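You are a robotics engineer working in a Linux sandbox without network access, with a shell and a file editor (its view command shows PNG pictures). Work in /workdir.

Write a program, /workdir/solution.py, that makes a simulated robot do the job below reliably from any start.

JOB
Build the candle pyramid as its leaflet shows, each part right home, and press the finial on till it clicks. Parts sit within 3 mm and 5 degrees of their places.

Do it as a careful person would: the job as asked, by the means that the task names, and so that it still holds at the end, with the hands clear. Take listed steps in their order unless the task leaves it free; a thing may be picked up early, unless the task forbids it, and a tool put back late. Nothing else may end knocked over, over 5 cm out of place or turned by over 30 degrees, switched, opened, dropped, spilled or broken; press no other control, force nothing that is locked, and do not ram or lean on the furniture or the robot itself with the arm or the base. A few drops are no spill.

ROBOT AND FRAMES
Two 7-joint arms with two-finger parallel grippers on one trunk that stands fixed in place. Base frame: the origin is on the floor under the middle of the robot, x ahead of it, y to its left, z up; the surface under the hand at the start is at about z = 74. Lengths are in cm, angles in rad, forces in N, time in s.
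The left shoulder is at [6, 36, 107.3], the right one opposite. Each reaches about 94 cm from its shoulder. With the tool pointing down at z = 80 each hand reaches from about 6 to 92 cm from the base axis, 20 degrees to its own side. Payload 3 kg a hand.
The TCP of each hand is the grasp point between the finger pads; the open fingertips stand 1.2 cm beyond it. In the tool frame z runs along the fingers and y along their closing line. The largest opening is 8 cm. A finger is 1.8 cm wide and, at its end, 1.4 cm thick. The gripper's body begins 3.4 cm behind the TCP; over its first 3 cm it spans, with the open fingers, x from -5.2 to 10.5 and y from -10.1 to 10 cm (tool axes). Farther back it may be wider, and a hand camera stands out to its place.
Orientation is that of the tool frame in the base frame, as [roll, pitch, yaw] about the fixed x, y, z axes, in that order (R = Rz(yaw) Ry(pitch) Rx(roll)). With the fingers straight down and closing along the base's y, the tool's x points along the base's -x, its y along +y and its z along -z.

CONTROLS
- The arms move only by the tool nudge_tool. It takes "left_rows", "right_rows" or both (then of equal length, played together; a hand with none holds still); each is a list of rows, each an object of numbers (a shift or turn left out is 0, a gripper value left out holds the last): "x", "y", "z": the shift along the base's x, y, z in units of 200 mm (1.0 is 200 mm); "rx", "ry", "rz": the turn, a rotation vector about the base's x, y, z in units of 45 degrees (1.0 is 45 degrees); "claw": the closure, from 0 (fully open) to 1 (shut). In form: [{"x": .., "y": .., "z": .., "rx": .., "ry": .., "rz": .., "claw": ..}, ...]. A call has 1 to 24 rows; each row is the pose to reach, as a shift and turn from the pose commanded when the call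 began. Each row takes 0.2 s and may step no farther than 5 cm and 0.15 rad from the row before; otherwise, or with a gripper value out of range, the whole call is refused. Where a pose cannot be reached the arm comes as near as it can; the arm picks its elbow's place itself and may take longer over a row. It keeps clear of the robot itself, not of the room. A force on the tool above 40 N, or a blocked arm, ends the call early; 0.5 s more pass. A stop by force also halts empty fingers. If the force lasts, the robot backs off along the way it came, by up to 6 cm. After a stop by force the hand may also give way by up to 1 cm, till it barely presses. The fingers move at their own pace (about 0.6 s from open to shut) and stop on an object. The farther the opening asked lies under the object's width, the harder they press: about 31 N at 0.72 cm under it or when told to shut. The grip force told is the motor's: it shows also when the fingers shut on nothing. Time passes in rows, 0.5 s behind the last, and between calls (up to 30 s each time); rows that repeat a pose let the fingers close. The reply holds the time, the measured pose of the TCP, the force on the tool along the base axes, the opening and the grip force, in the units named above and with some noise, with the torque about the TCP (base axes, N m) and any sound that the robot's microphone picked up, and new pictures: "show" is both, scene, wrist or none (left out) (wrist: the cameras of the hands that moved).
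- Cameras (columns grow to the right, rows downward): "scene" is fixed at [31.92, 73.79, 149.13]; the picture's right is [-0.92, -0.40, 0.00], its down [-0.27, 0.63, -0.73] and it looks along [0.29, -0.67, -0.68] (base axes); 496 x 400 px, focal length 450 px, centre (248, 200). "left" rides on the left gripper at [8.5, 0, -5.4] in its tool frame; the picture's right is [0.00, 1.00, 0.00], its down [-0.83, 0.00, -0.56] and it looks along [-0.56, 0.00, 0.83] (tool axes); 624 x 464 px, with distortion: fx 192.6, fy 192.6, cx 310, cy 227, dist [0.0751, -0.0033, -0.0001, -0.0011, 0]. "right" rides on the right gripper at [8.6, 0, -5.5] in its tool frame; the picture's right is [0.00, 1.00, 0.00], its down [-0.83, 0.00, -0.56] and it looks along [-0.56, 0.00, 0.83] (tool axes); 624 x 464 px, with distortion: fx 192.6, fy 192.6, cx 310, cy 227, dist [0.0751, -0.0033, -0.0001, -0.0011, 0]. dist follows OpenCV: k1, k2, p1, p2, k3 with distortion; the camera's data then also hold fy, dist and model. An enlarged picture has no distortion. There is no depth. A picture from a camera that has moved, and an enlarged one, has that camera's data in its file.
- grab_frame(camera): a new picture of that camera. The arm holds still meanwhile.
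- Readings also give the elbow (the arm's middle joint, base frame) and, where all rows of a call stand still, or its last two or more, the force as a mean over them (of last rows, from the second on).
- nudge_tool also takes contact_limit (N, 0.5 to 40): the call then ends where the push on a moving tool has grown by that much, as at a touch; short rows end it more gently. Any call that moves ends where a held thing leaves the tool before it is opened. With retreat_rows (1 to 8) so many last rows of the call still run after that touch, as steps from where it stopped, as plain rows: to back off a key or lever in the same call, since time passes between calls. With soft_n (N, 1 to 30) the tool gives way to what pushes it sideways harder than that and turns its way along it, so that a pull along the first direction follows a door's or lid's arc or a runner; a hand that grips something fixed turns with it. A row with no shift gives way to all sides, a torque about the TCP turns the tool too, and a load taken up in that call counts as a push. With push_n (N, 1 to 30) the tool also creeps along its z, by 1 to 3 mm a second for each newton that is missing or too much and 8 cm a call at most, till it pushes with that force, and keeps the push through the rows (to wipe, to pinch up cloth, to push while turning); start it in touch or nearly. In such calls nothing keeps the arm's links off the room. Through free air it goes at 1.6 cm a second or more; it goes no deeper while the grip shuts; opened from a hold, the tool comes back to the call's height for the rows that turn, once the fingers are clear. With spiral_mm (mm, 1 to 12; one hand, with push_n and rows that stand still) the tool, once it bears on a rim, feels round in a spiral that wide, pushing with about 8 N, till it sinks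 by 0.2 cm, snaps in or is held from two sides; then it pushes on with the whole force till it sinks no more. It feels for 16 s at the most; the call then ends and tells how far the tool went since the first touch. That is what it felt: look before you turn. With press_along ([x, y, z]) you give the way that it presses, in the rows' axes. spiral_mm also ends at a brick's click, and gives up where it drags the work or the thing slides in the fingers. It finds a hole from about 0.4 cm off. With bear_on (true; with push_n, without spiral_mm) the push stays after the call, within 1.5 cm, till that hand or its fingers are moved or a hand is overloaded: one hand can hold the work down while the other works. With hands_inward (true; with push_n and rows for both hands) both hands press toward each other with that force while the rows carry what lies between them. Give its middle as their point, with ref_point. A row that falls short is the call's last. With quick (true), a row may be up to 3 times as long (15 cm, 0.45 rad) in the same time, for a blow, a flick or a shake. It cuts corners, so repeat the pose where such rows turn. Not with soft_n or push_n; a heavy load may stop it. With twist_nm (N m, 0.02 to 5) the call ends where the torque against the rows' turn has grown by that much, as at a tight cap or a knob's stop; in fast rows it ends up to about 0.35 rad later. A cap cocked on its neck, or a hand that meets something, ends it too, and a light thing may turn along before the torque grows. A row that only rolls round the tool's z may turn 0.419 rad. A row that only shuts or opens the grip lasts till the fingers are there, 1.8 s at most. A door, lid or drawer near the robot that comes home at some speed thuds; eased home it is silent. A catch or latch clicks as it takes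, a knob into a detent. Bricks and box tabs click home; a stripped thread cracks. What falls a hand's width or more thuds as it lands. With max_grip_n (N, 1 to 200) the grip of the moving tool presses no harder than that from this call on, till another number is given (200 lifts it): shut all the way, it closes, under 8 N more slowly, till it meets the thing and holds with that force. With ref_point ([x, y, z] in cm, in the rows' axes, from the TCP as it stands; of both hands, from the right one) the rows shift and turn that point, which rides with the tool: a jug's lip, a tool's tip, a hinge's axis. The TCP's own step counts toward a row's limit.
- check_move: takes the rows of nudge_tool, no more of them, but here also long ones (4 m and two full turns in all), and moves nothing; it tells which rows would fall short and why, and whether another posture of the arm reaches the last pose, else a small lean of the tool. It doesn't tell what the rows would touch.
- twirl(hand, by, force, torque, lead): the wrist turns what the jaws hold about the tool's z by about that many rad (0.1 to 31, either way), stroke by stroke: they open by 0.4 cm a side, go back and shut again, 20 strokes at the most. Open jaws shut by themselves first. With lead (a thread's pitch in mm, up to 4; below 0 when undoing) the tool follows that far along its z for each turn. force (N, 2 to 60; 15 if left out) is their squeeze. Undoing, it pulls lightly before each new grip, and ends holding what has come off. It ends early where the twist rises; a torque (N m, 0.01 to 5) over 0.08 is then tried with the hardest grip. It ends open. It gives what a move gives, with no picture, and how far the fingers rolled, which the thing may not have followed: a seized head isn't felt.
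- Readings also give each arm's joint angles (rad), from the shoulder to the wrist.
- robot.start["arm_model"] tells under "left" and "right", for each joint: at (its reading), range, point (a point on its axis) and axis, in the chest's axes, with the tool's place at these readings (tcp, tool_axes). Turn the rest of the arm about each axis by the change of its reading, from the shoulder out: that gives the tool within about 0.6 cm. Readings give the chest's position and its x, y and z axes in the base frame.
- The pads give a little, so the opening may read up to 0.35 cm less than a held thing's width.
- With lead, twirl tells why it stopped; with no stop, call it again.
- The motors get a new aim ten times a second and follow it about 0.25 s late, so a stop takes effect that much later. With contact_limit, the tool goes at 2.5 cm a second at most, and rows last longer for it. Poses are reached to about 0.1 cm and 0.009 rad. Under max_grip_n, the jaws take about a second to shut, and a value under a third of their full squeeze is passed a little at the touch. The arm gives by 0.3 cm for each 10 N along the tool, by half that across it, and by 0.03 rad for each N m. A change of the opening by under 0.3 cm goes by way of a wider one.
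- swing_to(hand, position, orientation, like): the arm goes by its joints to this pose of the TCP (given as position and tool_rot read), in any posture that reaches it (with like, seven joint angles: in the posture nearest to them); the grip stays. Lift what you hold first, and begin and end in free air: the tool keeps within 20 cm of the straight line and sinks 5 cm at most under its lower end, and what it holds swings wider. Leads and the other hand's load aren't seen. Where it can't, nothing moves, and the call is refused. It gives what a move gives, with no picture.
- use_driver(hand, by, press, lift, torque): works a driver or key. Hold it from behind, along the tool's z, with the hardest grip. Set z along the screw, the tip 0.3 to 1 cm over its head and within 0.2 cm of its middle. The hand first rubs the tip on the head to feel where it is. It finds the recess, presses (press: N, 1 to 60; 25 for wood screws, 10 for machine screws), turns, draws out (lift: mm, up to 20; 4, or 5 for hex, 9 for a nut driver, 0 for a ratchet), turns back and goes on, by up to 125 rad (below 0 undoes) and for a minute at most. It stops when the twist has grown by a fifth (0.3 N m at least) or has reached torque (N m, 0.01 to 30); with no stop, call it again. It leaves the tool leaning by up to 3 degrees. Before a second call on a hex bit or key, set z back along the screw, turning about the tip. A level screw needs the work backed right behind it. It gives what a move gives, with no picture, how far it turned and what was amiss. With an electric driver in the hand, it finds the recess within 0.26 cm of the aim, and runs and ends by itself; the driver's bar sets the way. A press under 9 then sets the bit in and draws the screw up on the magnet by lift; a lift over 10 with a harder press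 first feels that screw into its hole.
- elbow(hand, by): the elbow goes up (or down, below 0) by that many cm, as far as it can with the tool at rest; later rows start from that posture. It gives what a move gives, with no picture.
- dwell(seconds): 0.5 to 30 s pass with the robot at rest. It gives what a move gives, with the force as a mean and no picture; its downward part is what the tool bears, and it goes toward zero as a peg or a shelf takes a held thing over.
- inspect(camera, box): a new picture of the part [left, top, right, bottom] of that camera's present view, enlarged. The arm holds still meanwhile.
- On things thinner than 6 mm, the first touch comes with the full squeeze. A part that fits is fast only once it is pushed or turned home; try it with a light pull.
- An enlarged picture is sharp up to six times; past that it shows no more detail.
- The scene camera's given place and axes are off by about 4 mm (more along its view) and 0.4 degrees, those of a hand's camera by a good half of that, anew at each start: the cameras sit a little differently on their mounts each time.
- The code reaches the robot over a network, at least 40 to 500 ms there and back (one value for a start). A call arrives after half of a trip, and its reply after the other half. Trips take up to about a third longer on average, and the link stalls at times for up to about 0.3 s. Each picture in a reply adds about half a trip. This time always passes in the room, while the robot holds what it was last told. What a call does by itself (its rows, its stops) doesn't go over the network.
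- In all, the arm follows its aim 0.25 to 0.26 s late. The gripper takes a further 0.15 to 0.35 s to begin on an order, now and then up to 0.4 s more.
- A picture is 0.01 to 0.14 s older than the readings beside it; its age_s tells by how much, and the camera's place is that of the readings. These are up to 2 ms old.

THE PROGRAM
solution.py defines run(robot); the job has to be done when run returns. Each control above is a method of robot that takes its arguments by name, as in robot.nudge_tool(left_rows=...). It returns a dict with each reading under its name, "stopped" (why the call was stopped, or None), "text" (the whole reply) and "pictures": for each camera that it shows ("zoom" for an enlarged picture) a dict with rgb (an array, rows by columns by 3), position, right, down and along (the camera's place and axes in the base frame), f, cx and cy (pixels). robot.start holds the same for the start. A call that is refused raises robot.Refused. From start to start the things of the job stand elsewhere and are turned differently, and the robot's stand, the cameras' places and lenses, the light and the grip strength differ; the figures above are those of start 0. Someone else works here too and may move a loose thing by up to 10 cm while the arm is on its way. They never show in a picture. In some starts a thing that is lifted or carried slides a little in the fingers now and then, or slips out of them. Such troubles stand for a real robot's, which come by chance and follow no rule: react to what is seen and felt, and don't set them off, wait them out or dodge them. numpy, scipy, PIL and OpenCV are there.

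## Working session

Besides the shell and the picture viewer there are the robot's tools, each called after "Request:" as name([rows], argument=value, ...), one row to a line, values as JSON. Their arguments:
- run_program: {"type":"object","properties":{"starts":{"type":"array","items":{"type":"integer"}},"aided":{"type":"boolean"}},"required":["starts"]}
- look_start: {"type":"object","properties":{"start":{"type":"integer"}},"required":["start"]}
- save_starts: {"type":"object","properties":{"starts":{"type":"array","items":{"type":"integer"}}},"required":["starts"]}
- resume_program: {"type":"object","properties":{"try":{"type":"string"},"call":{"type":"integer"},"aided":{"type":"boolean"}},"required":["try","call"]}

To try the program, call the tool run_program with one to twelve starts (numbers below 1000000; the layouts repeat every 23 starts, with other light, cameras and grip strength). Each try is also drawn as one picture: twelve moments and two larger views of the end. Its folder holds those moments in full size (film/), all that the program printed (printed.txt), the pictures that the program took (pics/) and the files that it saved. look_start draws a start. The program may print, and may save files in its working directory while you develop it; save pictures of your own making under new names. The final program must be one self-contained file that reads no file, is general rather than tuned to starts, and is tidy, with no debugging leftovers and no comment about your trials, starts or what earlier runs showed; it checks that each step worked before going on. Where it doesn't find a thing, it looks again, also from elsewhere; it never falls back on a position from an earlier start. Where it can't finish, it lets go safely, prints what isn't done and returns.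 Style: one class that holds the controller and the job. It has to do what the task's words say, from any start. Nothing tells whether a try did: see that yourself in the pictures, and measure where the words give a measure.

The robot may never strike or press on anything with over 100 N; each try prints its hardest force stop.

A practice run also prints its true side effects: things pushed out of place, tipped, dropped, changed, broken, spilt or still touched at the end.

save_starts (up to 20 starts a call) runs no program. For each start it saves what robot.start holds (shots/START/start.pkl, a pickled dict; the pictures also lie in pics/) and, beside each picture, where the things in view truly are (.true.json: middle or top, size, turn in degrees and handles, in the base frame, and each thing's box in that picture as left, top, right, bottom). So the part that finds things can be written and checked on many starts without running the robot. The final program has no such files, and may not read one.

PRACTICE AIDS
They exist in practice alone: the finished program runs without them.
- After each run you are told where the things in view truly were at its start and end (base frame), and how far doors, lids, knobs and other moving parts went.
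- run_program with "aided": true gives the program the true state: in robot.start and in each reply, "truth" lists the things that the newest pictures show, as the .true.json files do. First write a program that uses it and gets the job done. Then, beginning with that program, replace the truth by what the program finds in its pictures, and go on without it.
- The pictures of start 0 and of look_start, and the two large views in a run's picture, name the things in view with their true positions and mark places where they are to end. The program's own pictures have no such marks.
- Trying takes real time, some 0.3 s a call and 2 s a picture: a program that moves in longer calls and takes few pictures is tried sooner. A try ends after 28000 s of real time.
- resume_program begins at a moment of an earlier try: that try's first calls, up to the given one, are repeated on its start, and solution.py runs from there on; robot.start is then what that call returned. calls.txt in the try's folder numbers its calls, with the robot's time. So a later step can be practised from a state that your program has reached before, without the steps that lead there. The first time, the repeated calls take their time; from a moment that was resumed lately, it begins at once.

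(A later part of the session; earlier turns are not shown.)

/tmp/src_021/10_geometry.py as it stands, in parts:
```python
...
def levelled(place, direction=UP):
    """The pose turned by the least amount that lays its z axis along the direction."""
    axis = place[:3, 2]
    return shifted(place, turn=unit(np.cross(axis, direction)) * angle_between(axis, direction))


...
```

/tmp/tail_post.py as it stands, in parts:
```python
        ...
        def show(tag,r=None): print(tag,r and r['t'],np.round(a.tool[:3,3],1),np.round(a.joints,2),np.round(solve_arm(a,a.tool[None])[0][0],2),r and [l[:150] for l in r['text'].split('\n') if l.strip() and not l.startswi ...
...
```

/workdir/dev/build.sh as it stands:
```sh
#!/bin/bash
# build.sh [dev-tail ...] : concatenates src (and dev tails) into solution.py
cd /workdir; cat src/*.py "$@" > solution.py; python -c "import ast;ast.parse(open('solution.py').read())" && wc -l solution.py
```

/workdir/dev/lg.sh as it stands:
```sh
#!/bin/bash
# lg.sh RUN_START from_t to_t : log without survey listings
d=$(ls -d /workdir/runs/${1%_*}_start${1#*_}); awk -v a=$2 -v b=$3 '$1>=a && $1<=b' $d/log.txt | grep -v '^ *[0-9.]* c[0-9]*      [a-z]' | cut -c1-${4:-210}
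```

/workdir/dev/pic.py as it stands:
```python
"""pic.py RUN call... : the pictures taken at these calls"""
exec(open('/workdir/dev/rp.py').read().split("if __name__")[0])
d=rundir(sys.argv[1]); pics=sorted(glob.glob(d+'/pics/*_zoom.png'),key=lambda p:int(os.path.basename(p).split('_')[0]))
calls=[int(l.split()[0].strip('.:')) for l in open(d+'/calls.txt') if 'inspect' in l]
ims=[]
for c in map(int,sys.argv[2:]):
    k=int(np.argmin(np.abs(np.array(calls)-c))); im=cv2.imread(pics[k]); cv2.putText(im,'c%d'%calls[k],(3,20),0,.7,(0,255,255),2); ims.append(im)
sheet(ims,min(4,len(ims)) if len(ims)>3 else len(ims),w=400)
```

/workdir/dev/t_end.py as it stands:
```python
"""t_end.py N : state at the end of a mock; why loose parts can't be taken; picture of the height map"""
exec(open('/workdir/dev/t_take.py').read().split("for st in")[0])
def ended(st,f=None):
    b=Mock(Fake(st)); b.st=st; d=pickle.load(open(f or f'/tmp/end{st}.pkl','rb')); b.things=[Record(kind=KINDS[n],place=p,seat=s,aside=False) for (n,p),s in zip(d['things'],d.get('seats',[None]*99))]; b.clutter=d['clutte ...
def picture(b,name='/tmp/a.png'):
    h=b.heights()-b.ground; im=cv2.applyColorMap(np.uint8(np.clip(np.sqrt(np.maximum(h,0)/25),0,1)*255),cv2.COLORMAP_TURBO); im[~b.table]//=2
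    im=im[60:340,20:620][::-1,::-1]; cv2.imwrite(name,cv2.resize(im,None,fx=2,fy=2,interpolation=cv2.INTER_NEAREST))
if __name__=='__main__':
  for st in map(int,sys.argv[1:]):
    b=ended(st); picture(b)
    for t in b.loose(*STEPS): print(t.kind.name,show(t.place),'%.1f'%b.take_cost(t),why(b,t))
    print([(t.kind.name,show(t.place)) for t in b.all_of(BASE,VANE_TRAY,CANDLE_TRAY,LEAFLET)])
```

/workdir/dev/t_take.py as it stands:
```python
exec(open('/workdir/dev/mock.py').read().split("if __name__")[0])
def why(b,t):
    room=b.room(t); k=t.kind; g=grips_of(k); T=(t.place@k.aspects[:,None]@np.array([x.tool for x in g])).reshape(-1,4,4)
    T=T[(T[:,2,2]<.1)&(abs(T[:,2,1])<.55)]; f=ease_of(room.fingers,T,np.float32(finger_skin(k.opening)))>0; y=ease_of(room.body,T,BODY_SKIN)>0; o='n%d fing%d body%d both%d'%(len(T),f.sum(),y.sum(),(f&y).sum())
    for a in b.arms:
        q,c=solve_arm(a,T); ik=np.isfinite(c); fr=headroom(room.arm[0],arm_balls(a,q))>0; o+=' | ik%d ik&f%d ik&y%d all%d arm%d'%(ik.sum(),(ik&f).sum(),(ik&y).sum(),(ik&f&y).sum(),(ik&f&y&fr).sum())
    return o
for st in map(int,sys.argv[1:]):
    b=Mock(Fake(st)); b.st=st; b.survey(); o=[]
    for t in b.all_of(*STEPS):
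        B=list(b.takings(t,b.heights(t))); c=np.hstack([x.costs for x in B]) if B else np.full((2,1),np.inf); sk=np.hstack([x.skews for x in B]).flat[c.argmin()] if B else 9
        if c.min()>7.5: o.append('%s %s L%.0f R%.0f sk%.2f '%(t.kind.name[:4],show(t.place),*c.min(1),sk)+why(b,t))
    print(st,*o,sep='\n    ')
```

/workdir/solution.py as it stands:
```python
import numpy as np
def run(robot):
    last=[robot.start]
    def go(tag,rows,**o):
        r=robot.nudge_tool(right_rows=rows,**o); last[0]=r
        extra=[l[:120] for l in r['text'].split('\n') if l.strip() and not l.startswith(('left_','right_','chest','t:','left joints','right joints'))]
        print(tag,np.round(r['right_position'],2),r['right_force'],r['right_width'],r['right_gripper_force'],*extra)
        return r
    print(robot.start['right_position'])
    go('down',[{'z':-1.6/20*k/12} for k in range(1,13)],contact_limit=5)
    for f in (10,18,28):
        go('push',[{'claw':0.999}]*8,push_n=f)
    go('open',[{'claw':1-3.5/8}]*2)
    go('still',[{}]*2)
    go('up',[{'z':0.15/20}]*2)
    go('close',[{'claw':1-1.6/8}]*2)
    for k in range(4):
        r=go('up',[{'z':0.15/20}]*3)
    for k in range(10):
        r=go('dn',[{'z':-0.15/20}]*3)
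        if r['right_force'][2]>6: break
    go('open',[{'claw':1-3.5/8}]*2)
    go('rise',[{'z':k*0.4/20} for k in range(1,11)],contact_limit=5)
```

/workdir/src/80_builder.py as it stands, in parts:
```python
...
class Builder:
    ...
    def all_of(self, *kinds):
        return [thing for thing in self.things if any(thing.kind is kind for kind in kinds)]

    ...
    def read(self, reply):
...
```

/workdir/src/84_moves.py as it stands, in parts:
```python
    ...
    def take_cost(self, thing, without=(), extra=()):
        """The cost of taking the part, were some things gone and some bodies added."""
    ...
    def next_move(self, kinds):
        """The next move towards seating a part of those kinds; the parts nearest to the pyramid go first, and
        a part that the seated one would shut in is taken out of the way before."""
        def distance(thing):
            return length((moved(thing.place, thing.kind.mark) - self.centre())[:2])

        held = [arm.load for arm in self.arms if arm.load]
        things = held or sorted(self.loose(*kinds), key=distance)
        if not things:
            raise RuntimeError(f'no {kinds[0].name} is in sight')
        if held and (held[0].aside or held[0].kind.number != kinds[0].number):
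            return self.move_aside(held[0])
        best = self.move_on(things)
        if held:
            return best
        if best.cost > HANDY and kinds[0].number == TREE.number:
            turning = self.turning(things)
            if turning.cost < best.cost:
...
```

View /tmp/a.png

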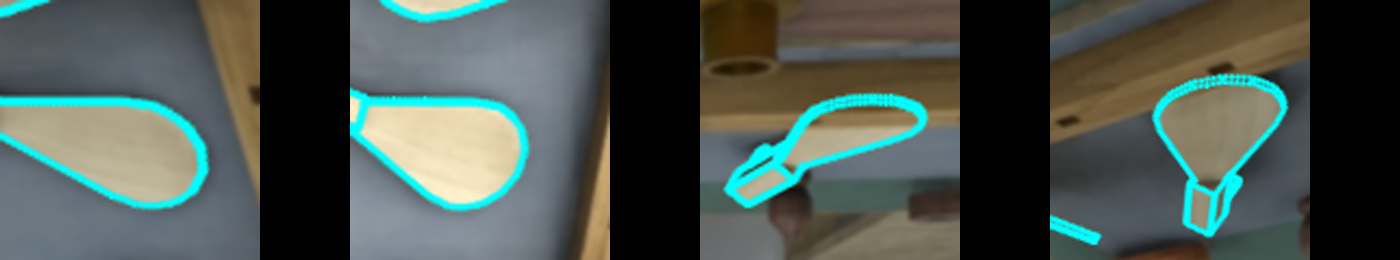

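```bash
cd /workdir && export OMP_NUM_THREADS=1 && cat > /tmp/t.py <<'E'
exec(open('/workdir/dev/t_end.py').read().split("if __name__=='__main__':\n  for st in map(int,sys.argv[1:]):\n    b=ended")[0])
b=ended(6,'/workdir/dev/lay6.pkl'); v=b.all_of(TOADSTOOL)[0]
b.things=[t for t in b.things if t.kind not in (TURNTABLE,ACORN,TREE)]
print(show(v.place), why(b,v))
C=sorted(b.all_of(CANDLE),key=lambda t:-t.place[1,3]); P=sorted(b.all_of(PILLAR),key=lambda t:-t.place[0,3])
for n in range(5):
  print(n,['%.1f'%b.take_cost(v,C[:n]+P[:m]) for m in range(3)])
v.place=levelled(v.place)
for n in range(5):
  print(n,['%.1f'%b.take_cost(v,C[:n]+P[:m]) for m in range(3)])
b.clutter=np.minimum(b.clutter,b.ground+4)
for n in range(5):
  print(n,['%.1f'%b.take_cost(v,C[:n]+P[:m]) for m in range(3)])
E
python /tmp/t.py; grep -n toads runs/021_start52/log.txt | cut -c1-200 | head; grep -n sound runs/021_start52/log.txt | head -4;  python dev/pic.py 021_52 $(grep -n sound runs/021_start52/log.txt | head -3 | sed -E 's/.* c([0-9]+) .*/\1/' | awk '{print $1+3}')
```

```text
(90.82 54.50 74.10 | -7.4 1.3 -47.7) n4240 fing3348 body452 both420 | ik260 ik&f199 ik&y0 all0 arm0 | ik0 ik&f0 ik&y0 all0 arm0
0 ['inf', 'inf', 'inf']
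1 ['inf', 'inf', '10.6']
2 ['inf', 'inf', '10.6']
3 ['inf', 'inf', '7.9']
4 ['inf', 'inf', '7.9']
0 ['inf', 'inf', 'inf']
1 ['inf', 'inf', '9.8']
2 ['inf', 'inf', '7.2']
3 ['inf', 'inf', '7.2']
4 ['inf', 'inf', '7.2']
0 ['1.6', '1.6', '1.6']
1 ['1.2', '0.7', '0.7']
2 ['1.2', '0.7', '0.7']
3 ['1.2', '0.7', '0.7']
4 ['1.2', '0.7', '0.7']
29:  65.5 c28   fit#7 toadstool loose OK ['0.44/0.57', '0.45/0.58'] [0.   0.   0.   0.52 0.6 ] sh 1.6 d [ 0.02 -0.01 -0.03] [ 1.1 -0.9 -0.3] (90.82 54.50 74.10 | -7.4 1.3 -47.7)
72:  86.8 c41      toadstool None (90.82 54.50 74.10 | -7.4 1.3 -47.7)
96: 122.2 c59   fit#30 toadstool loose OK ['0.42/0.54', '0.49/0.59'] [0.   0.   0.   0.55 0.54] sh 2.1 d [ 0.54  0.23 -0.19] [ 4.  -6.1 -5.8] (91.36 54.73 73.91 | -0.1 0.5 -53.3)
138: 143.0 c71      toadstool None (91.36 54.73 73.91 | -0.1 0.5 -53.3)
221: 355.8 c158   fit#71 toadstool loose OK ['0.55/0.66', '0.56/0.67'] [0.   0.   0.64 0.68 0.66] sh 2.7 d [-0.1   0.02  0.18] [-0.6 -0.4 -0. ] (91.26 54.75 74.09 | -0.1 -0.2 -53.4)
268: 391.8 c179      toadstool None (91.26 54.75 74.09 | -0.1 -0.2 -53.4)
304: 480.8 c207   fit#94 toadstool loose OK ['0.51/0.63', '0.51/0.62'] [0.   0.   0.   0.64 0.62] sh 1.9 d [ 0.02  0.03 -0.02] [ 0.5 -0.2  0.4] (91.28 54.77 74.07 | 0.4 0.1 -53.0)
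347: 503.9 c220      toadstool None (91.28 54.77 74.07 | 0.4 0.1 -53.0)
380: 582.7 c246   fit#117 toadstool loose OK ['0.52/0.62', '0.52/0.62'] [0.   0.   0.59 0.65 0.62] sh 2.9 d [-0.04 -0.08  0.03] [-0.4  0.   0.2] (91.24 54.70 74.11 | 0.1 -0.2 -52.8)
423: 605.8 c259      toadstool None (91.24 54.70 74.11 | 0.1 -0.2 -52.8)
46:  65.5 c28   sound [81. 51. 78.]
49:  76.9 c33   sound [72. 61. 77.]
51:  81.6 c37   sound [91. 55. 76.]
113: 122.2 c59   sound [81. 51. 78.]
```

View /tmp/a.png

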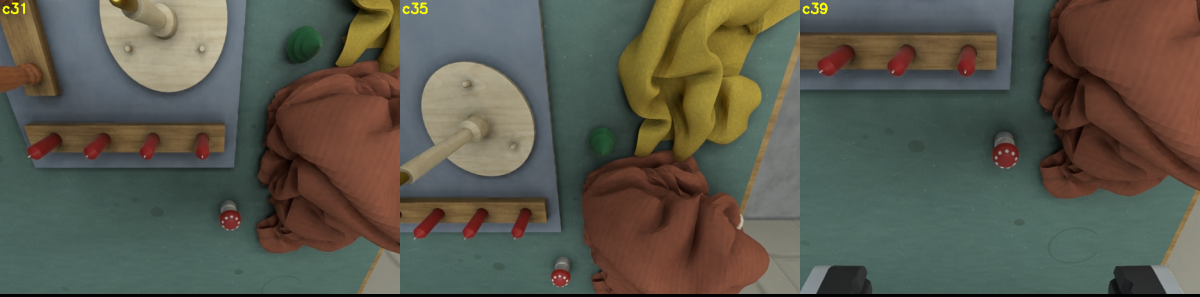

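```bash
cd /workdir && export OMP_NUM_THREADS=1 && dev/build.sh dev/trace.py && (nohup nice -n 10 python dev/mock.py 6 10 18 > /tmp/m1.txt 2>&1 &) ; free -m
```

```text
2213 solution.py
               total        used        free      shared  buff/cache   available
Mem:            3984         361        3522          13         337        3623
Swap:              0           0           0
```

Request:
run_program(starts=[69,71,72,73,74,76,80,81,86,89])

```text
start 69: the program ran to its end; ended at 1374 s after 703 calls; force stops 0; side effects: none; picture: runs/024_start69/film.png
truly, at the start (base frame, cm): pyramid base middle [66.0, 10.0, 76.6], turned -90.0 degrees; turntable middle [64.7, 42.2, 83.4], turned -71.0 degrees; wooden fir tree middle [63.1, 23.9, 77.0], turned -2.0 degrees; wooden toadstool middle [49.3, 40.0, 77.2], turned 90.0 degrees; wooden acorn middle [51.1, 17.4, 76.6], turned 68.0 degrees; candle middle [77.3, 46.9, 78.1], turned -93.0 degrees; candle middle [77.0, 41.4, 78.1], turned -93.0 degrees; candle middle [76.6, 35.9, 78.1], turned -93.0 degrees; candle middle [76.3, 30.4, 78.1], turned -93.0 degrees; turned pillar middle [63.8, 31.2, 81.9], turned -93.0 degrees; turned pillar middle [69.8, 30.8, 81.9], turned -93.0 degrees; bridge bar middle [73.9, -27.9, 75.6], turned 132.0 degrees; vane hub middle [60.1, -41.6, 74.9], turned 46.0 degrees; vane middle [46.1, -18.8, 75.1], turned -138.0 degrees; vane middle [56.2, -12.5, 76.7], turned -90.0 degrees; vane middle [71.8, -12.4, 75.6], turned 156.0 degrees
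truly, at the end (base frame, cm): pyramid base middle [66.0, 10.0, 76.6], turned -90.0 degrees; turntable middle [66.0, 10.0, 84.9], turned 14.0 degrees; wooden fir tree middle [62.2, 11.1, 80.2], turned -1.0 degrees; wooden toadstool middle [67.0, 6.2, 79.5], turned 129.0 degrees; wooden acorn middle [68.8, 12.8, 79.8], turned -121.0 degrees; candle middle [59.4, 15.5, 79.6], turned 164.0 degrees; candle middle [59.4, 4.5, 79.6], turned -77.0 degrees; candle middle [72.5, 4.5, 79.6], turned 17.0 degrees; candle middle [72.5, 15.6, 79.6], turned -45.0 degrees; turned pillar middle [66.0, 2.2, 81.7], turned 169.0 degrees; turned pillar middle [66.0, 17.8, 81.7], turned -178.0 degrees; bridge bar middle [66.0, 10.1, 87.9], turned 90.0 degrees; vane hub middle [66.0, 10.0, 91.4], turned -152.0 degrees; vane middle [59.8, 6.8, 92.3], turned -152.0 degrees; vane middle [72.2, 13.3, 92.3], turned 28.0 degrees; vane middle [71.9, 6.3, 92.3], turned -32.0 degrees
The pyramid is built.
t 1374 cpu 185

start 71: the program ran to its end; ended at 331 s after 172 calls; force stops 0; side effects: pyr tree is still touched; picture: runs/024_start71/film.png
truly, at the start (base frame, cm): pyramid base middle [64.7, 9.3, 76.6], turned -169.0 degrees; turntable middle [93.3, 25.8, 82.5], turned 150.0 degrees; wooden fir tree middle [45.1, 31.9, 77.0], turned 121.0 degrees; wooden toadstool middle [64.5, 38.1, 77.2], turned 115.0 degrees; wooden acorn middle [69.8, 40.0, 77.5], turned -37.0 degrees; candle middle [76.0, 46.0, 78.1], turned -90.0 degrees; candle middle [76.0, 40.5, 78.1], turned -90.0 degrees; candle middle [76.0, 35.0, 78.1], turned -90.0 degrees; candle middle [76.0, 29.5, 78.1], turned -90.0 degrees; turned pillar middle [63.5, 29.5, 81.9], turned -90.0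 degrees; turned pillar middle [69.5, 29.5, 81.9], turned -90.0 degrees; bridge bar middle [72.9, -32.9, 75.3], turned 143.0 degrees; vane hub middle [54.7, -36.3, 74.9], turned 50.0 degrees; vane middle [51.0, -12.5, 76.7], turned -90.0 degrees; vane middle [56.2, -12.5, 76.7], turned -90.0 degrees; vane middle [61.4, -12.5, 76.7], turned -90.0 degrees
truly, at the end (base frame, cm): pyramid base middle [64.7, 9.3, 76.6], turned -169.0 degrees; turntable middle [64.7, 9.3, 84.9], turned -19.0 degrees; wooden fir tree middle [44.3, 31.8, 77.0], turned 124.0 degrees; wooden toadstool middle [62.1, 12.3, 79.5], turned 82.0 degrees; wooden acorn middle [69.8, 40.0, 77.5], turned -37.0 degrees; candle middle [76.0, 46.0, 78.1], turned -90.0 degrees; candle middle [76.0, 40.5, 78.1], turned -90.0 degrees; candle middle [76.0, 35.0, 78.1], turned -90.0 degrees; candle middle [76.0, 29.5, 78.1], turned -90.0 degrees; turned pillar middle [63.5, 29.5, 81.9], turned -90.0 degrees; turned pillar middle [69.5, 29.5, 81.9], turned -90.0 degrees; bridge bar middle [72.9, -32.9, 75.3], turned 143.0 degrees; vane hub middle [54.7, -36.3, 74.9], turned 50.0 degrees; vane middle [51.0, -12.5, 76.7], turned -90.0 degrees; vane middle [56.2, -12.5, 76.7], turned -90.0 degrees; vane middle [61.4, -12.5, 76.7], turned -90.0 degrees
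Setback: the left arm was stopped on its way
Setback: the fir tree slipped out of the fingers
Setback: the left arm was stopped on its way
CUT stuck
t 331 cpu 84

start 72: the program ran to its end; ended at 1599 s after 810 calls; force stops 0; side effects: none; picture: runs/024_start72/film.png
truly, at the start (base frame, cm): pyramid base middle [66.2, 6.3, 76.6], turned -83.0 degrees; turntable middle [65.5, 37.5, 83.4], turned -90.0 degrees; wooden fir tree middle [52.6, 44.7, 77.9], turned 31.0 degrees; wooden toadstool middle [83.6, 35.8, 75.3], turned 114.0 degrees; wooden acorn middle [56.3, 22.8, 77.5], turned 116.0 degrees; candle middle [76.0, 41.0, 78.1], turned -90.0 degrees; candle middle [76.0, 35.5, 78.1], turned -90.0 degrees; candle middle [76.0, 30.0, 78.1], turned -90.0 degrees; candle middle [76.0, 24.5, 78.1], turned -90.0 degrees; turned pillar middle [63.5, 24.5, 81.9], turned -90.0 degrees; turned pillar middle [69.5, 24.5, 81.9], turned -90.0 degrees; bridge bar middle [69.5, -30.0, 75.6], turned 0.0 degrees; vane hub middle [66.3, -46.4, 74.9], turned -124.0 degrees; vane middle [48.4, -2.0, 74.7], turned -73.0 degrees; vane middle [56.2, -17.5, 76.7], turned -90.0 degrees; vane middle [61.4, -17.5, 76.7], turned -90.0 degrees
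truly, at the end (base frame, cm): pyramid base middle [66.2, 6.4, 76.6], turned -83.0 degrees; turntable middle [66.3, 6.4, 84.9], turned 113.0 degrees; wooden fir tree middle [65.8, 2.4, 80.2], turned 21.0 degrees; wooden toadstool middle [69.9, 7.9, 79.5], turned 11.0 degrees; wooden acorn middle [63.1, 8.8, 79.8], turned 150.0 degrees; candle middle [72.1, 12.7, 79.6], turned 98.0 degrees; candle middle [58.9, 11.0, 79.6], turned -172.0 degrees; candle middle [60.4, 0.1, 79.6], turned 56.0 degrees; candle middle [73.5, 1.8, 79.6], turned -117.0 degrees; turned pillar middle [65.2, 14.1, 81.7], turned -96.0 degrees; turned pillar middle [67.3, -1.4, 81.7], turned 165.0 degrees; bridge bar middle [66.3, 6.4, 87.9], turned 98.0 degrees; vane hub middle [66.3, 6.4, 91.4], turned 86.0 degrees; vane middle [66.7, 13.4, 92.3], turned 86.0 degrees; vane middle [65.8, -0.6, 92.3], turned -94.0 degrees; vane middle [72.5, 9.5, 92.3], turned 26.0 degrees
Setback: the fir tree slipped out of the fingers
Setback: the finial is not where it was expected
The pyramid is built.
t 1598 cpu 454

start 73: the program ran to its end; ended at 1420 s after 732 calls; force stops 0; side effects: none; picture: runs/024_start73/film.png
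truly, at the start (base frame, cm): pyramid base middle [70.4, 8.8, 76.6], turned -86.0 degrees; turntable middle [65.6, 43.1, 83.4], turned -14.0 degrees; wooden fir tree middle [54.9, 32.8, 77.9], turned 13.0 degrees; wooden toadstool middle [87.2, 34.5, 76.3], turned 76.0 degrees; wooden acorn middle [90.4, 25.9, 76.6], turned 58.0 degrees; candle middle [81.0, 46.0, 78.1], turned -90.0 degrees; candle middle [81.0, 40.5, 78.1], turned -90.0 degrees; candle middle [81.0, 35.0, 78.1], turned -90.0 degrees; candle middle [81.0, 29.5, 78.1], turned -90.0 degrees; turned pillar middle [68.5, 29.5, 81.9], turned -90.0 degrees; turned pillar middle [74.5, 29.5, 81.9], turned -90.0 degrees; bridge bar middle [75.7, -24.8, 75.6], turned 21.0 degrees; vane hub middle [61.1, -35.4, 74.9], turned -142.0 degrees; vane middle [55.5, -16.6, 75.6], turned -92.0 degrees; vane middle [61.2, -12.5, 76.7], turned -90.0 degrees; vane middle [50.8, 16.5, 74.7], turned 69.0 degrees
truly, at the end (base frame, cm): pyramid base middle [70.4, 8.8, 76.6], turned -86.0 degrees; turntable middle [70.4, 8.8, 84.9], turned 110.0 degrees; wooden fir tree middle [67.4, 11.4, 80.2], turned 30.0 degrees; wooden toadstool middle [69.7, 4.9, 79.5], turned 155.0 degrees; wooden acorn middle [74.2, 10.1, 79.8], turned -90.0 degrees; candle middle [77.4, 3.6, 79.6], turned 32.0 degrees; candle middle [63.5, 13.9, 79.6], turned -9.0 degrees; candle middle [64.1, 2.8, 79.6], turned 65.0 degrees; candle middle [76.7, 14.7, 79.6], turned -116.0 degrees; turned pillar middle [69.9, 16.5, 81.7], turned -104.0 degrees; turned pillar middle [70.9, 1.0, 81.7], turned -135.0 degrees; bridge bar middle [70.4, 8.8, 87.9], turned 93.0 degrees; vane hub middle [70.4, 8.8, 91.4], turned 172.0 degrees; vane middle [77.3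, 7.8, 92.3], turned -8.0 degrees; vane middle [73.0, 2.3, 92.3], turned -68.0 degrees; vane middle [63.4, 9.8, 92.3], turned 172.0 degrees
The pyramid is built.
t 1420 cpu 312

start 74: the program ran to its end; ended at 1683 s after 882 calls; force stops 0; side effects: none; picture: runs/024_start74/film.png
truly, at the start (base frame, cm): pyramid base middle [75.1, -0.2, 76.6], turned 93.0 degrees; turntable middle [92.9, 25.4, 82.5], turned -61.0 degrees; wooden fir tree middle [54.3, 6.9, 77.0], turned -39.0 degrees; wooden toadstool middle [54.5, 17.3, 77.2], turned -51.0 degrees; wooden acorn middle [76.4, 30.4, 77.5], turned 85.0 degrees; candle middle [81.0, 36.0, 78.1], turned -90.0 degrees; candle middle [81.0, 30.5, 78.1], turned -90.0 degrees; candle middle [81.0, 25.0, 78.1], turned -90.0 degrees; candle middle [81.0, 19.5, 78.1], turned -90.0 degrees; turned pillar middle [68.5, 19.5, 81.9], turned -90.0 degrees; turned pillar middle [74.5, 19.5, 81.9], turned -90.0 degrees; bridge bar middle [74.5, -35.0, 75.6], turned 0.0 degrees; vane hub middle [66.5, -43.7, 74.9], turned 167.0 degrees; vane middle [53.7, -27.0, 75.2], turned 169.0 degrees; vane middle [50.8, -4.9, 74.5], turned 145.0 degrees; vane middle [55.7, -40.0, 75.0], turned -35.0 degrees
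truly, at the end (base frame, cm): pyramid base middle [75.1, -0.2, 76.6], turned 92.0 degrees; turntable middle [75.1, -0.2, 84.9], turned 170.0 degrees; wooden fir tree middle [78.1, -2.8, 80.2], turned 102.0 degrees; wooden toadstool middle [75.8, 3.7, 79.5], turned -89.0 degrees; wooden acorn middle [71.4, -1.6, 79.8], turned 143.0 degrees; candle middle [82.0, -5.5, 79.6], turned -31.0 degrees; candle middle [81.5, 5.5, 79.6], turned 159.0 degrees; candle middle [68.3, 5.1, 79.6], turned -88.0 degrees; candle middle [68.7, -6.0, 79.6], turned -9.0 degrees; turned pillar middle [75.4, -8.0, 81.7], turned -98.0 degrees; turned pillar middle [74.8, 7.6, 81.7], turned -117.0 degrees; bridge bar middle [75.1, -0.2, 87.9], turned 93.0 degrees; vane hub middle [75.1, -0.3, 91.4], turned -23.0 degrees; vane middle [75.9, -7.2, 92.3], turned -83.0 degrees; vane middle [74.2, 6.7, 92.3], turned 97.0 degrees; vane middle [81.6, -3.0, 92.3], turned -23.0 degrees
Setback: the left arm was stopped on its way
Setback: the fir tree slipped out of the fingers
Setback: the fir tree is not where it was expected
The pyramid is built.
t 1683 cpu 460

start 76: the program ran to its end; ended at 515 s after 255 calls; force stops 0; side effects: none; picture: runs/024_start76/film.png
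truly, at the start (base frame, cm): pyramid base middle [76.2, 1.7, 76.6], turned -87.0 degrees; turntable middle [69.9, 31.7, 83.4], turned -157.0 degrees; wooden fir tree middle [62.9, 46.3, 77.0], turned 55.0 degrees; wooden toadstool middle [59.1, 11.7, 75.3], turned 15.0 degrees; wooden acorn middle [60.0, 2.9, 76.6], turned 79.0 degrees; candle middle [86.0, 36.0, 78.1], turned -90.0 degrees; candle middle [86.0, 30.5, 78.1], turned -90.0 degrees; candle middle [86.0, 25.0, 78.1], turned -90.0 degrees; candle middle [86.0, 19.5, 78.1], turned -90.0 degrees; turned pillar middle [73.5, 19.5, 81.9], turned -90.0 degrees; turned pillar middle [79.5, 19.5, 81.9], turned -90.0 degrees; bridge bar middle [60.1, -40.5, 75.6], turned -91.0 degrees; vane hub middle [81.3, -48.7, 74.9], turned -42.0 degrees; vane middle [61.0, -22.5, 76.7], turned -90.0 degrees; vane middle [66.2, -22.5, 76.7], turned -90.0 degrees; vane middle [71.4, -22.5, 76.7], turned -90.0 degrees
truly, at the end (base frame, cm): pyramid base middle [76.2, 1.7, 76.6], turned -87.0 degrees; turntable middle [76.2, 1.7, 84.9], turned -100.0 degrees; wooden fir tree middle [61.0, 52.1, 75.4], turned 22.0 degrees; wooden toadstool middle [77.6, -2.1, 79.5], turned -110.0 degrees; wooden acorn middle [78.8, 4.8, 79.8], turned 110.0 degrees; candle middle [86.0, 36.0, 78.1], turned -90.0 degrees; candle middle [86.0, 30.5, 78.1], turned -90.0 degrees; candle middle [86.0, 25.0, 78.1], turned -90.0 degrees; candle middle [86.0, 19.5, 78.1], turned -90.0 degrees; turned pillar middle [73.5, 19.5, 81.9], turned -90.0 degrees; turned pillar middle [79.5, 19.5, 81.9], turned -90.0 degrees; bridge bar middle [60.1, -40.5, 75.6], turned -91.0 degrees; vane hub middle [81.3, -48.7, 74.9], turned -42.0 degrees; vane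 middle [61.0, -22.5, 76.7], turned -90.0 degrees; vane middle [66.2, -22.5, 76.7], turned -90.0 degrees; vane middle [71.4, -22.5, 76.7], turned -90.0 degrees
Setback: the fir tree slipped out of the fingers
Setback: no grip brings the fir tree home
Setback: no grip brings the fir tree home
CUT stuck
t 515 cpu 153

start 80: the program ran to its end; ended at 956 s after 371 calls; force stops 1, the hardest at 40 N; side effects: pyr tree is still touched; picture: runs/024_start80/film.png
truly, at the start (base frame, cm): pyramid base middle [65.6, -3.4, 76.6], turned -89.0 degrees; turntable middle [60.2, 27.8, 83.4], turned -74.0 degrees; wooden fir tree middle [49.5, 3.3, 75.0], turned 173.0 degrees; wooden toadstool middle [51.7, 14.5, 77.2], turned -169.0 degrees; wooden acorn middle [59.0, 39.9, 76.6], turned -73.0 degrees; candle middle [76.0, 31.0, 78.1], turned -90.0 degrees; candle middle [76.0, 25.5, 78.1], turned -90.0 degrees; candle middle [76.0, 20.0, 78.1], turned -90.0 degrees; candle middle [76.0, 14.5, 78.1], turned -90.0 degrees; turned pillar middle [63.5, 14.5, 81.9], turned -90.0 degrees; turned pillar middle [69.5, 14.5, 81.9], turned -90.0 degrees; bridge bar middle [45.4, -31.8, 74.7], turned 92.0 degrees; vane hub middle [55.3, -54.2, 74.9], turned 121.0 degrees; vane middle [49.2, -7.9, 74.7], turned -104.0 degrees; vane middle [56.2, -27.5, 76.7], turned -90.0 degrees; vane middle [61.4, -27.5, 76.7], turned -90.0 degrees
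truly, at the end (base frame, cm): pyramid base middle [65.6, -3.4, 76.6], turned -89.0 degrees; turntable middle [65.6, -3.4, 84.9], turned 163.0 degrees; wooden fir tree middle [53.3, -38.2, 79.6], turned 49.0 degrees; wooden toadstool middle [66.7, 0.4, 79.5], turned 129.0 degrees; wooden acorn middle [61.7, -4.3, 79.8], turned 172.0 degrees; candle middle [76.3, 30.9, 78.1], turned -90.0 degrees; candle middle [76.2, 25.4, 78.1], turned -90.0 degrees; candle middle [76.2, 19.9, 78.1], turned -90.0 degrees; candle middle [76.2, 14.4, 78.1], turned -90.0 degrees; turned pillar middle [63.7, 14.5, 81.9], turned -90.0 degrees; turned pillar middle [69.7, 14.5, 81.9], turned -90.0 degrees; bridge bar middle [45.4, -31.8, 74.7], turned 92.0 degrees; vane hub middle [55.3, -54.2, 74.9], turned 121.0 degrees; vane middle [49.2, -7.9, 74.7], turned -104.0 degrees; vane middle [56.2, -27.5, 76.7], turned -90.0 degrees; vane middle [61.4, -27.5, 76.7], turned -90.0 degrees
Setback: the fingers did not get a good hold of the fir tree
Setback: the fingers did not get a good hold of the fir tree
Setback: the fingers did not get a good hold of the fir tree
CUT stuck
t 956 cpu 418

start 81: the program ran to its end; ended at 343 s after 150 calls; force stops 0; side effects: none; picture: runs/024_start81/film.png
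truly, at the start (base frame, cm): pyramid base middle [72.8, 13.0, 76.6], turned -180.0 degrees; turntable middle [75.5, 47.5, 83.4], turned -90.0 degrees; wooden fir tree middle [56.8, 39.9, 77.0], turned -118.0 degrees; wooden toadstool middle [92.8, 37.5, 76.3], turned -156.0 degrees; wooden acorn middle [64.3, 51.4, 77.5], turned 97.0 degrees; candle middle [86.0, 51.0, 78.1], turned -90.0 degrees; candle middle [86.0, 45.5, 78.1], turned -90.0 degrees; candle middle [86.0, 40.0, 78.1], turned -90.0 degrees; candle middle [86.0, 34.5, 78.1], turned -90.0 degrees; turned pillar middle [73.5, 34.5, 81.9], turned -90.0 degrees; turned pillar middle [79.5, 34.5, 81.9], turned -90.0 degrees; bridge bar middle [77.4, -25.6, 75.5], turned -110.0 degrees; vane hub middle [66.8, -33.3, 74.9], turned -38.0 degrees; vane middle [61.5, -7.2, 76.7], turned -90.0 degrees; vane middle [66.7, -7.2, 76.7], turned -90.0 degrees; vane middle [71.9, -7.3, 76.7], turned -90.0 degrees
truly, at the end (base frame, cm): pyramid base middle [71.7, 13.3, 76.6], turned -178.0 degrees; turntable middle [71.7, 13.3, 84.9], turned -73.0 degrees; wooden fir tree middle [55.4, 34.5, 75.0], turned 127.0 degrees; wooden toadstool middle [92.8, 37.5, 76.3], turned -156.0 degrees; wooden acorn middle [64.3, 51.4, 77.5], turned 97.0 degrees; candle middle [86.0, 51.0, 78.1], turned -90.0 degrees; candle middle [86.0, 45.5, 78.1], turned -90.0 degrees; candle middle [86.0, 40.0, 78.1], turned -90.0 degrees; candle middle [86.0, 34.5, 78.1], turned -90.0 degrees; turned pillar middle [73.5, 34.5, 81.9], turned -90.0 degrees; turned pillar middle [79.5, 34.5, 81.9], turned -90.0 degrees; bridge bar middle [77.4, -25.6, 75.5], turned -110.0 degrees; vane hub middle [66.8, -33.3, 74.9], turned -38.0 degrees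; vane middle [61.5, -7.2, 76.7], turned -90.0 degrees; vane middle [66.7, -7.2, 76.7], turned -90.0 degrees; vane middle [71.9, -7.3, 76.7], turned -90.0 degrees
Setback: the left arm was stopped on its way
Setback: the fir tree slipped out of the fingers
Setback: the left arm was stopped on its way
CUT stuck
t 343 cpu 80

start 86: the program ran to its end; ended at 1014 s after 631 calls; force stops 0; side effects: none; picture: runs/024_start86/film.png
truly, at the start (base frame, cm): pyramid base middle [70.2, 10.1, 76.6], turned -88.0 degrees; turntable middle [91.5, 43.1, 82.5], turned -107.0 degrees; wooden fir tree middle [60.6, 47.8, 77.9], turned 178.0 degrees; wooden toadstool middle [71.4, 40.4, 77.2], turned -171.0 degrees; wooden acorn middle [56.4, 25.2, 77.5], turned 164.0 degrees; candle middle [81.0, 46.0, 78.1], turned -90.0 degrees; candle middle [81.0, 40.5, 78.1], turned -90.0 degrees; candle middle [81.0, 35.0, 78.1], turned -90.0 degrees; candle middle [81.0, 29.5, 78.1], turned -90.0 degrees; turned pillar middle [68.5, 29.5, 81.9], turned -90.0 degrees; turned pillar middle [74.5, 29.5, 81.9], turned -90.0 degrees; bridge bar middle [75.4, -22.3, 75.6], turned -3.0 degrees; vane hub middle [69.8, -38.5, 74.9], turned 140.0 degrees; vane middle [49.4, -13.5, 74.7], turned -90.0 degrees; vane middle [61.2, -12.5, 76.7], turned -90.0 degrees; vane middle [66.4, -12.5, 76.7], turned -90.0 degrees
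truly, at the end (base frame, cm): pyramid base middle [70.2, 10.1, 76.6], turned -88.0 degrees; turntable middle [70.2, 10.1, 84.9], turned 108.0 degrees; wooden fir tree middle [69.4, 6.2, 80.2], turned -27.0 degrees; wooden toadstool middle [74.1, 11.4, 79.5], turned 122.0 degrees; wooden acorn middle [67.2, 12.8, 79.8], turned 157.0 degrees; candle middle [63.4, 15.5, 79.6], turned -149.0 degrees; candle middle [77.0, 4.8, 79.6], turned -13.0 degrees; candle middle [63.8, 4.4, 79.6], turned 63.0 degrees; candle middle [76.7, 15.9, 79.6], turned -58.0 degrees; turned pillar middle [70.5, 2.3, 81.7], turned 153.0 degrees; turned pillar middle [70.0, 17.9, 81.7], turned -114.0 degrees; bridge bar middle [70.3, 10.1, 87.9], turned -88.0 degrees; vane hub middle [70.3, 10.1, 91.4], turned -111.0 degrees; vane middle [72.7, 16.7, 92.3], turned 69.0 degrees; vane middle [77.2, 11.2, 92.3], turned 9.0 degrees; vane middle [65.8, 15.6, 92.3], turned 129.0 degrees
The pyramid is built.
t 1014 cpu 163

start 89: the program ran to its end; ended at 2134 s after 835 calls; force stops 1, the hardest at 40 N; side effects: none; picture: runs/024_start89/film.png
truly, at the start (base frame, cm): pyramid base middle [67.1, 3.7, 76.6], turned -84.0 degrees; turntable middle [86.8, 25.1, 82.5], turned 97.0 degrees; wooden fir tree middle [65.1, 37.1, 77.9], turned 44.0 degrees; wooden toadstool middle [72.2, 36.5, 77.2], turned 71.0 degrees; wooden acorn middle [58.1, 35.2, 77.5], turned -22.0 degrees; candle middle [76.0, 41.0, 78.1], turned -90.0 degrees; candle middle [76.0, 35.5, 78.1], turned -90.0 degrees; candle middle [76.0, 30.0, 78.1], turned -90.0 degrees; candle middle [76.0, 24.5, 78.1], turned -90.0 degrees; turned pillar middle [63.5, 24.5, 81.9], turned -90.0 degrees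; turned pillar middle [69.5, 24.5, 81.9], turned -90.0 degrees; bridge bar middle [62.6, -40.3, 75.3], turned -125.0 degrees; vane hub middle [50.0, 9.5, 74.9], turned 70.0 degrees; vane middle [47.0, -21.4, 75.1], turned 54.0 degrees; vane middle [54.8, -17.6, 76.7], turned -93.0 degrees; vane middle [60.0, -17.9, 76.7], turned -93.0 degrees
truly, at the end (base frame, cm): pyramid base middle [67.1, 3.7, 76.6], turned -85.0 degrees; turntable middle [67.1, 3.7, 84.9], turned 148.0 degrees; wooden fir tree middle [64.8, 8.3, 78.2], turned 116.0 degrees; wooden toadstool middle [69.0, 0.1, 79.5], turned 118.0 degrees; wooden acorn middle [69.3, 7.1, 79.8], turned -88.0 degrees; candle middle [76.0, 41.0, 78.1], turned -90.0 degrees; candle middle [76.0, 35.5, 78.1], turned -90.0 degrees; candle middle [76.0, 30.0, 78.1], turned -90.0 degrees; candle middle [76.0, 24.5, 78.1], turned -90.0 degrees; turned pillar middle [63.5, 24.5, 81.9], turned -90.0 degrees; turned pillar middle [69.5, 24.5, 81.9], turned -90.0 degrees; bridge bar middle [62.6, -40.3, 75.3], turned -125.0 degrees; vane hub middle [50.0, 9.5, 74.9], turned 70.0 degrees; vane middle [47.0, -21.4, 75.1], turned 54.0 degrees; vane middle [54.8, -17.6, 76.7], turned -93.0 degrees; vane middle [60.0, -17.9, 76.7], turned -93.0 degrees
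Setback: the fir tree slipped out of the fingers
CUT time
t 2134 cpu 718
```

```bash
cd /workdir; cat /tmp/m1.txt; for s in 69 71 72 73 74 76 80 81 86 89; do echo "== $s"; grep -E 'FETCH fir|SECURE|SETBACK' runs/024_start$s/log.txt | sed -E 's/ skew.*//; s/ c[0-9]+ / /; s/RuntimeError//' | cut -c1-130 | head -9; done; git -C /workdir status 2>/dev/null | head -2; grep -n "make_step(TREE" -A1 old/src_021/60_plans.py
```

```text
Setback: no grip brings the toadstool home
6 cpu 135 sim 230 bad 0 turL0 acoL4p TURNL-45(12) firL9? pilL*14v pilL*15pv
The pyramid is built.
10 cpu 158 sim 862 bad 0 vanL*22pv turL0 acoL2 toaL5 firL4 canL1 canL0 canL0 canL0 pilL0 pilL0 briR2p hubR1 vanL2p vanR2p vanL*21pv vanL2 vanL4 vanR4p vanL~19v vanL4p finL5pp
The pyramid is built.
18 cpu 116 sim 807 bad 19 turL1 acoL4 toaL4 TURNL90(21) firL~18v firL5 canL0 canL0 canL0 canL0 pilL0 pilL0 briR2p hubR1 vanR5 vanL8p vanR5p vanL2p vanR4p vanL3p finR1ppp
== 69
 218.8 FETCH fir tree right cost 4.9 seat 0  grip (-0.46 0.00 4.77 | 180.0 38.0 180.0)
== 71
 222.0 FETCH fir tree left cost 2.4 seat 0  grip (-0.37 0.00 3.53 | 180.0 30.0 180.0)
 239.5   SECURE fir tree 1.64
 240.8   SECURE held 1.35
 240.8 SETBACK ('the left arm was stopped on its way')
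 242.1   SECURE fir tree 2.59
 243.4 SETBACK ('the fir tree slipped out of the fingers')
 302.2 FETCH fir tree left cost 2.4 seat 0  grip (-0.37 0.00 3.53 | 180.0 30.0 180.0)
 321.4   SECURE fir tree 1.78
 323.5   SECURE held 1.37
== 72
 191.2 FETCH fir tree left cost 4.7 seat 0  grip (0.29 0.00 3.08 | 180.0 -55.0 180.0)
 231.3   SECURE fir tree 1.81
 232.6 SETBACK ('the fir tree slipped out of the fingers')
 291.8 FETCH fir tree right cost 14.5 seat None  grip (-0.35 0.00 1.58 | -0.0 90.0 0.0)
 359.4 FETCH fir tree right cost 9.7 seat 0  grip (0.73 0.00 4.35 | 180.0 -77.0 180.0)
1447.7 SETBACK ('the finial is not where it was expected')
== 73
 220.8 FETCH fir tree left cost 2.4 seat 0  grip (-0.22 0.00 3.16 | 180.0 38.0 180.0)
== 74
 199.7 FETCH fir tree left cost 2.3 seat 0  grip (-0.22 0.00 3.16 | 180.0 38.0 180.0)
 228.7   SECURE fir tree 1.86
 230.9   SECURE held 1.42
 230.9 SETBACK ('the left arm was stopped on its way')
 232.2   SECURE fir tree 1.27
 233.5   SECURE held 0.84
 236.7   SECURE fir tree 0.67
 237.7 SETBACK ('the fir tree slipped out of the fingers')
 437.1 FETCH fir tree right cost 15.7 seat None  grip (-0.75 0.00 1.58 | -0.0 90.0 0.0)
== 76
 272.2 FETCH fir tree left cost 4.8 seat 0  grip (0.61 0.00 4.61 | 180.0 -55.0 180.0)
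 292.3   SECURE fir tree 1.09
 293.7 SETBACK ('the fir tree slipped out of the fingers')
 356.9 SETBACK ('no grip brings the fir tree home')
 438.8 SETBACK ('no grip brings the fir tree home')
 514.7 SETBACK ('no grip brings the fir tree home')
== 80
 323.9 FETCH fir tree left cost 17.2 seat None  grip (-0.73 0.00 1.75 | 180.0 77.0 180.0)
 387.8 FETCH fir tree left cost 9.7 seat 0  grip (0.73 0.00 4.35 | 180.0 -77.0 180.0)
 436.0 SETBACK ('the fingers did not get a good hold of the fir tree')
 497.4 FETCH fir tree left cost 22.2 seat None  grip (-0.68 0.00 3.20 | 180.0 65.0 180.0)
 541.1 SETBACK ('the fingers did not get a good hold of the fir tree')
 605.7 FETCH fir tree left cost 17.7 seat None  grip (-0.73 0.00 1.75 | 180.0 77.0 180.0)
 674.5 FETCH fir tree left cost 12.2 seat 0  grip (0.73 0.00 4.35 | 180.0 -77.0 180.0)
 723.7 SETBACK ('the fingers did not get a good hold of the fir tree')
 838.7 FETCH fir tree right cost 16.1 seat None  grip (-0.73 0.00 1.75 | 180.0 77.0 180.0)
== 81
 198.4 FETCH fir tree left cost 3.5 seat 0  grip (-0.37 0.00 3.53 | 180.0 30.0 180.0)
 223.3   SECURE fir tree 1.8
 224.7   SECURE held 1.41
 224.7 SETBACK ('the left arm was stopped on its way')
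 226.0   SECURE fir tree 1.23
 227.9   SECURE held 0.92
 233.6   SECURE fir tree 0.64
 235.0 SETBACK ('the fir tree slipped out of the fingers')
 304.8 FETCH fir tree left cost 3.5 seat 0  grip (-0.37 0.00 3.53 | 180.0 30.0 180.0)
== 86
 298.8 FETCH fir tree left cost 5.8 seat 0  grip (0.61 0.00 4.61 | 180.0 -55.0 180.0)
== 89
 290.7 FETCH fir tree left cost 5.9 seat 0  grip (0.07 0.00 3.22 | 180.0 -12.0 180.0)
 331.4   SECURE fir tree 1.76
 333.1 SETBACK ('the fir tree slipped out of the fingers')
2133.9 SETBACK SystemError('time')
27:    make_step(TREE, 3, TURNTABLE, PEGS[:1], 1.12, [(0, 1.58, 2.98), (0, 2.88, 2.39), (0, 4.18, 1.68)], 4.2, lean=.52),
28-    make_step(TOADSTOOL, 3, TURNTABLE, PEGS[1:2], 1.12, [(0, 3.25, 2.89), (0, 1.1, 2.2)], 4.2, lean=.52),
```

```bash
cd /workdir && grep -n "make_step(TREE" runs/021_start52/solution.py; for d in runs/020_start* runs/021_start*; do grep -E 'FETCH fir|SETBACK.*fir|TROUBLE.*fir' $d/log.txt | sed -E 's/ skew.*//; s/ c[0-9]+ / /; s/RuntimeError//' | cut -c1-130 | head -4 | sed "s/^/${d#runs\/} /"; done; dev/lg.sh 024_71 222 245 200
```

```text
1030:    make_step(TREE, 3, TURNTABLE, PEGS[:1], 1.12, [(0, 1.58, 2.98)], 4.2, lean=.52),
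020_start24  328.6 FETCH fir tree left cost 3.3 seat 0  grip (-0.46 0.00 2.17 | 180.0 38.0 180.0)
020_start24 1172.7 SETBACK ('no grip brings the fir tree home')
020_start24 1266.8 SETBACK ('no grip brings the fir tree home')
020_start24 1328.3 SETBACK ('no grip brings the fir tree home')
020_start31  121.0 FETCH fir tree right cost 5.4 seat 0  grip (-0.37 0.00 2.23 | 180.0 30.0 180.0)
020_start31 1068.5 SETBACK ('no fir tree is in sight')
020_start31 1101.7 SETBACK ('no fir tree is in sight')
020_start31 1131.2 SETBACK ('no fir tree is in sight')
020_start33  326.1 FETCH fir tree left cost 3.6 seat 0  grip (-0.46 0.00 2.17 | 180.0 38.0 180.0)
020_start33  406.7 FETCH fir tree left cost 3.3 seat 0  grip (-0.46 0.00 2.17 | 180.0 38.0 180.0)
020_start36  160.0 FETCH fir tree left cost 6.0 seat 0  grip (0.22 0.00 1.86 | 180.0 -38.0 180.0)
020_start36  194.5 FETCH fir tree left cost 3.1 seat 0  grip (-0.22 0.00 1.86 | 180.0 38.0 180.0)
020_start36 1326.9 SETBACK ('no grip brings the fir tree home')
020_start36 1409.4 SETBACK ('no grip brings the fir tree home')
020_start37  256.6 FETCH fir tree left cost 6.4 seat 0  grip (0.37 0.00 2.23 | 180.0 -30.0 180.0)
020_start37  305.2 FETCH fir tree right cost 2.6 seat 0  grip (-0.37 0.00 2.23 | 180.0 30.0 180.0)
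020_start37 1069.0 SETBACK ('no grip brings the fir tree home')
020_start37 1111.6 SETBACK ('no grip brings the fir tree home')
020_start38  167.1 FETCH fir tree left cost 5.7 seat 0  grip (0.61 0.00 2.01 | 180.0 -55.0 180.0)
020_start38 1363.6 SETBACK ('no grip brings the fir tree home')
020_start38 1394.8 SETBACK ('no grip brings the fir tree home')
020_start38 1438.8 SETBACK ('no grip brings the fir tree home')
020_start39  116.1 FETCH fir tree right cost 6.6 seat 0  grip (0.37 0.00 2.23 | 180.0 -30.0 180.0)
020_start39  996.9 SETBACK ('no fir tree is in sight')
020_start39 1111.4 SETBACK ('no grip brings the fir tree home')
020_start39 1154.9 SETBACK ('no grip brings the fir tree home')
020_start42  186.7 FETCH fir tree left cost 5.7 seat 0  grip (-0.37 0.00 2.23 | 180.0 30.0 180.0)
021_start47  374.4 FETCH fir tree left cost 2.4 seat 0  grip (-0.37 0.00 2.23 | 180.0 30.0 180.0)
021_start52  254.3 SETBACK ('no grip brings the fir tree home')
021_start52  391.8 SETBACK ('no grip brings the fir tree home')
021_start52  503.9 SETBACK ('no grip brings the fir tree home')
021_start52  605.8 SETBACK ('no grip brings the fir tree home')
021_start54  123.3 FETCH fir tree right cost 3.8 seat 0  grip (-0.22 0.00 1.86 | 180.0 38.0 180.0)
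021_start55  256.2 FETCH fir tree left cost 6.1 seat 0  grip (0.22 0.00 1.86 | 180.0 -38.0 180.0)
021_start55  296.7 FETCH fir tree right cost 4.1 seat 0  grip (-0.46 0.00 2.17 | 180.0 38.0 180.0)
021_start56  346.9 FETCH fir tree left cost 2.4 seat 0  grip (-0.37 0.00 2.23 | 180.0 30.0 180.0)
021_start60  220.0 FETCH fir tree left cost 6.7 seat 0  grip (0.46 0.00 2.17 | 180.0 -38.0 180.0)
021_start61  234.8 FETCH fir tree right cost 5.6 seat 0  grip (-0.17 0.00 1.88 | 180.0 30.0 180.0)
021_start62  121.8 FETCH fir tree right cost 6.6 seat 0  grip (-0.37 0.00 2.23 | 180.0 30.0 180.0)
021_start64  245.3 SETBACK ('no grip brings the fir tree home')
021_start64  327.1 SETBACK ('no grip brings the fir tree home')
021_start64  417.4 SETBACK ('no grip brings the fir tree home')
021_start64  504.1 SETBACK ('no grip brings the fir tree home')
021_start65  163.8 FETCH fir tree left cost 3.3 seat 0  grip (-0.37 0.00 2.23 | 180.0 30.0 180.0)
 222.0 c114   spin turntable 0.0
 222.0 c114   fit#45 turntable seated OK ['0.68/0.71'] [0.73 0.69] sh 1.5 d [ 0.02 -0.04 -0.01] [-0.   0.   0.2] (64.74 9.32 76.59 | 0.1 0.1 11.4)
 222.0 c114   fit#46 toadstool loose OK ['0.44/0.54', '0.44/0.54'] [0.52 0.55] sh 1.9 d [-0.03 -0.04  0.07] [-0.3  0.   0.8] (62.07 12.28 77.45 | -0.2 -0.1 -77.8)
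 222.0 c114   NOTE toadstool 0 off [-0.03 -0.04  0.07] 0.3 deg
 222.0 c114 FETCH fir tree left cost 2.4 seat 0  grip (-0.37 0.00 3.53 | 180.0 30.0 180.0) skew 0.00 asp | 0.0 0.0 -165.0) goal (68.67 10.11 77.36 | -0.1 -0.1 -168.6) cpu 66
 229.8 c115    travel left (45.55 31.93 86.19 | -179.4 29.7 2.1) [-0.3  0.2  0.4  2.4 -0.   1.1 -3. ] planned [-0.1  0.2  0.2  2.4  0.   1.1 -3. ]
 229.8 c116   fit#47 fir tree loose OK ['0.77/0.84'] [0.84] sh 0.8 d [-0.01 -0.15  0.03] [-0.2  0.3  0.9] (45.13 31.77 74.26 | 0.2 0.2 -11.9)
 233.4 c119   fit#48 fir tree loose OK ['0.72/0.83'] [0.83] sh 0.9 d [0.03 0.01 0.04] [-0.   0.4 -0.2] (45.16 31.78 74.30 | 0.0 0.5 -12.0)
 238.3 c122    cmd l 2 {} (45.63 31.77 78.00 | -179.5 30.5 3.5) F [0.2, -0.8, 3.3] w 2.11 15.3
 239.5 c123   SECURE fir tree 1.64
 240.8 c124    cmd l 2 {} (45.69 31.75 78.93 | -179.5 30.6 3.5) F [-0.1, 0.2, 4.0] w 1.35 15.7
 240.8 c124   SECURE held 1.35
 240.8 c124 TROUBLE RuntimeError('the left arm was stopped on its way')
 240.8 c124 SETBACK RuntimeError('the left arm was stopped on its way')
 242.1 c125   SECURE fir tree 2.59
 243.4 c126    cmd l 2 {} (45.50 31.81 79.74 | -179.4 30.5 3.5) F [0.1, -0.8, 0.0] w 2.03 0.1
 243.4 c126 SETBACK RuntimeError('the fir tree slipped out of the fingers')
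 243.4 c126 SURVEY
```

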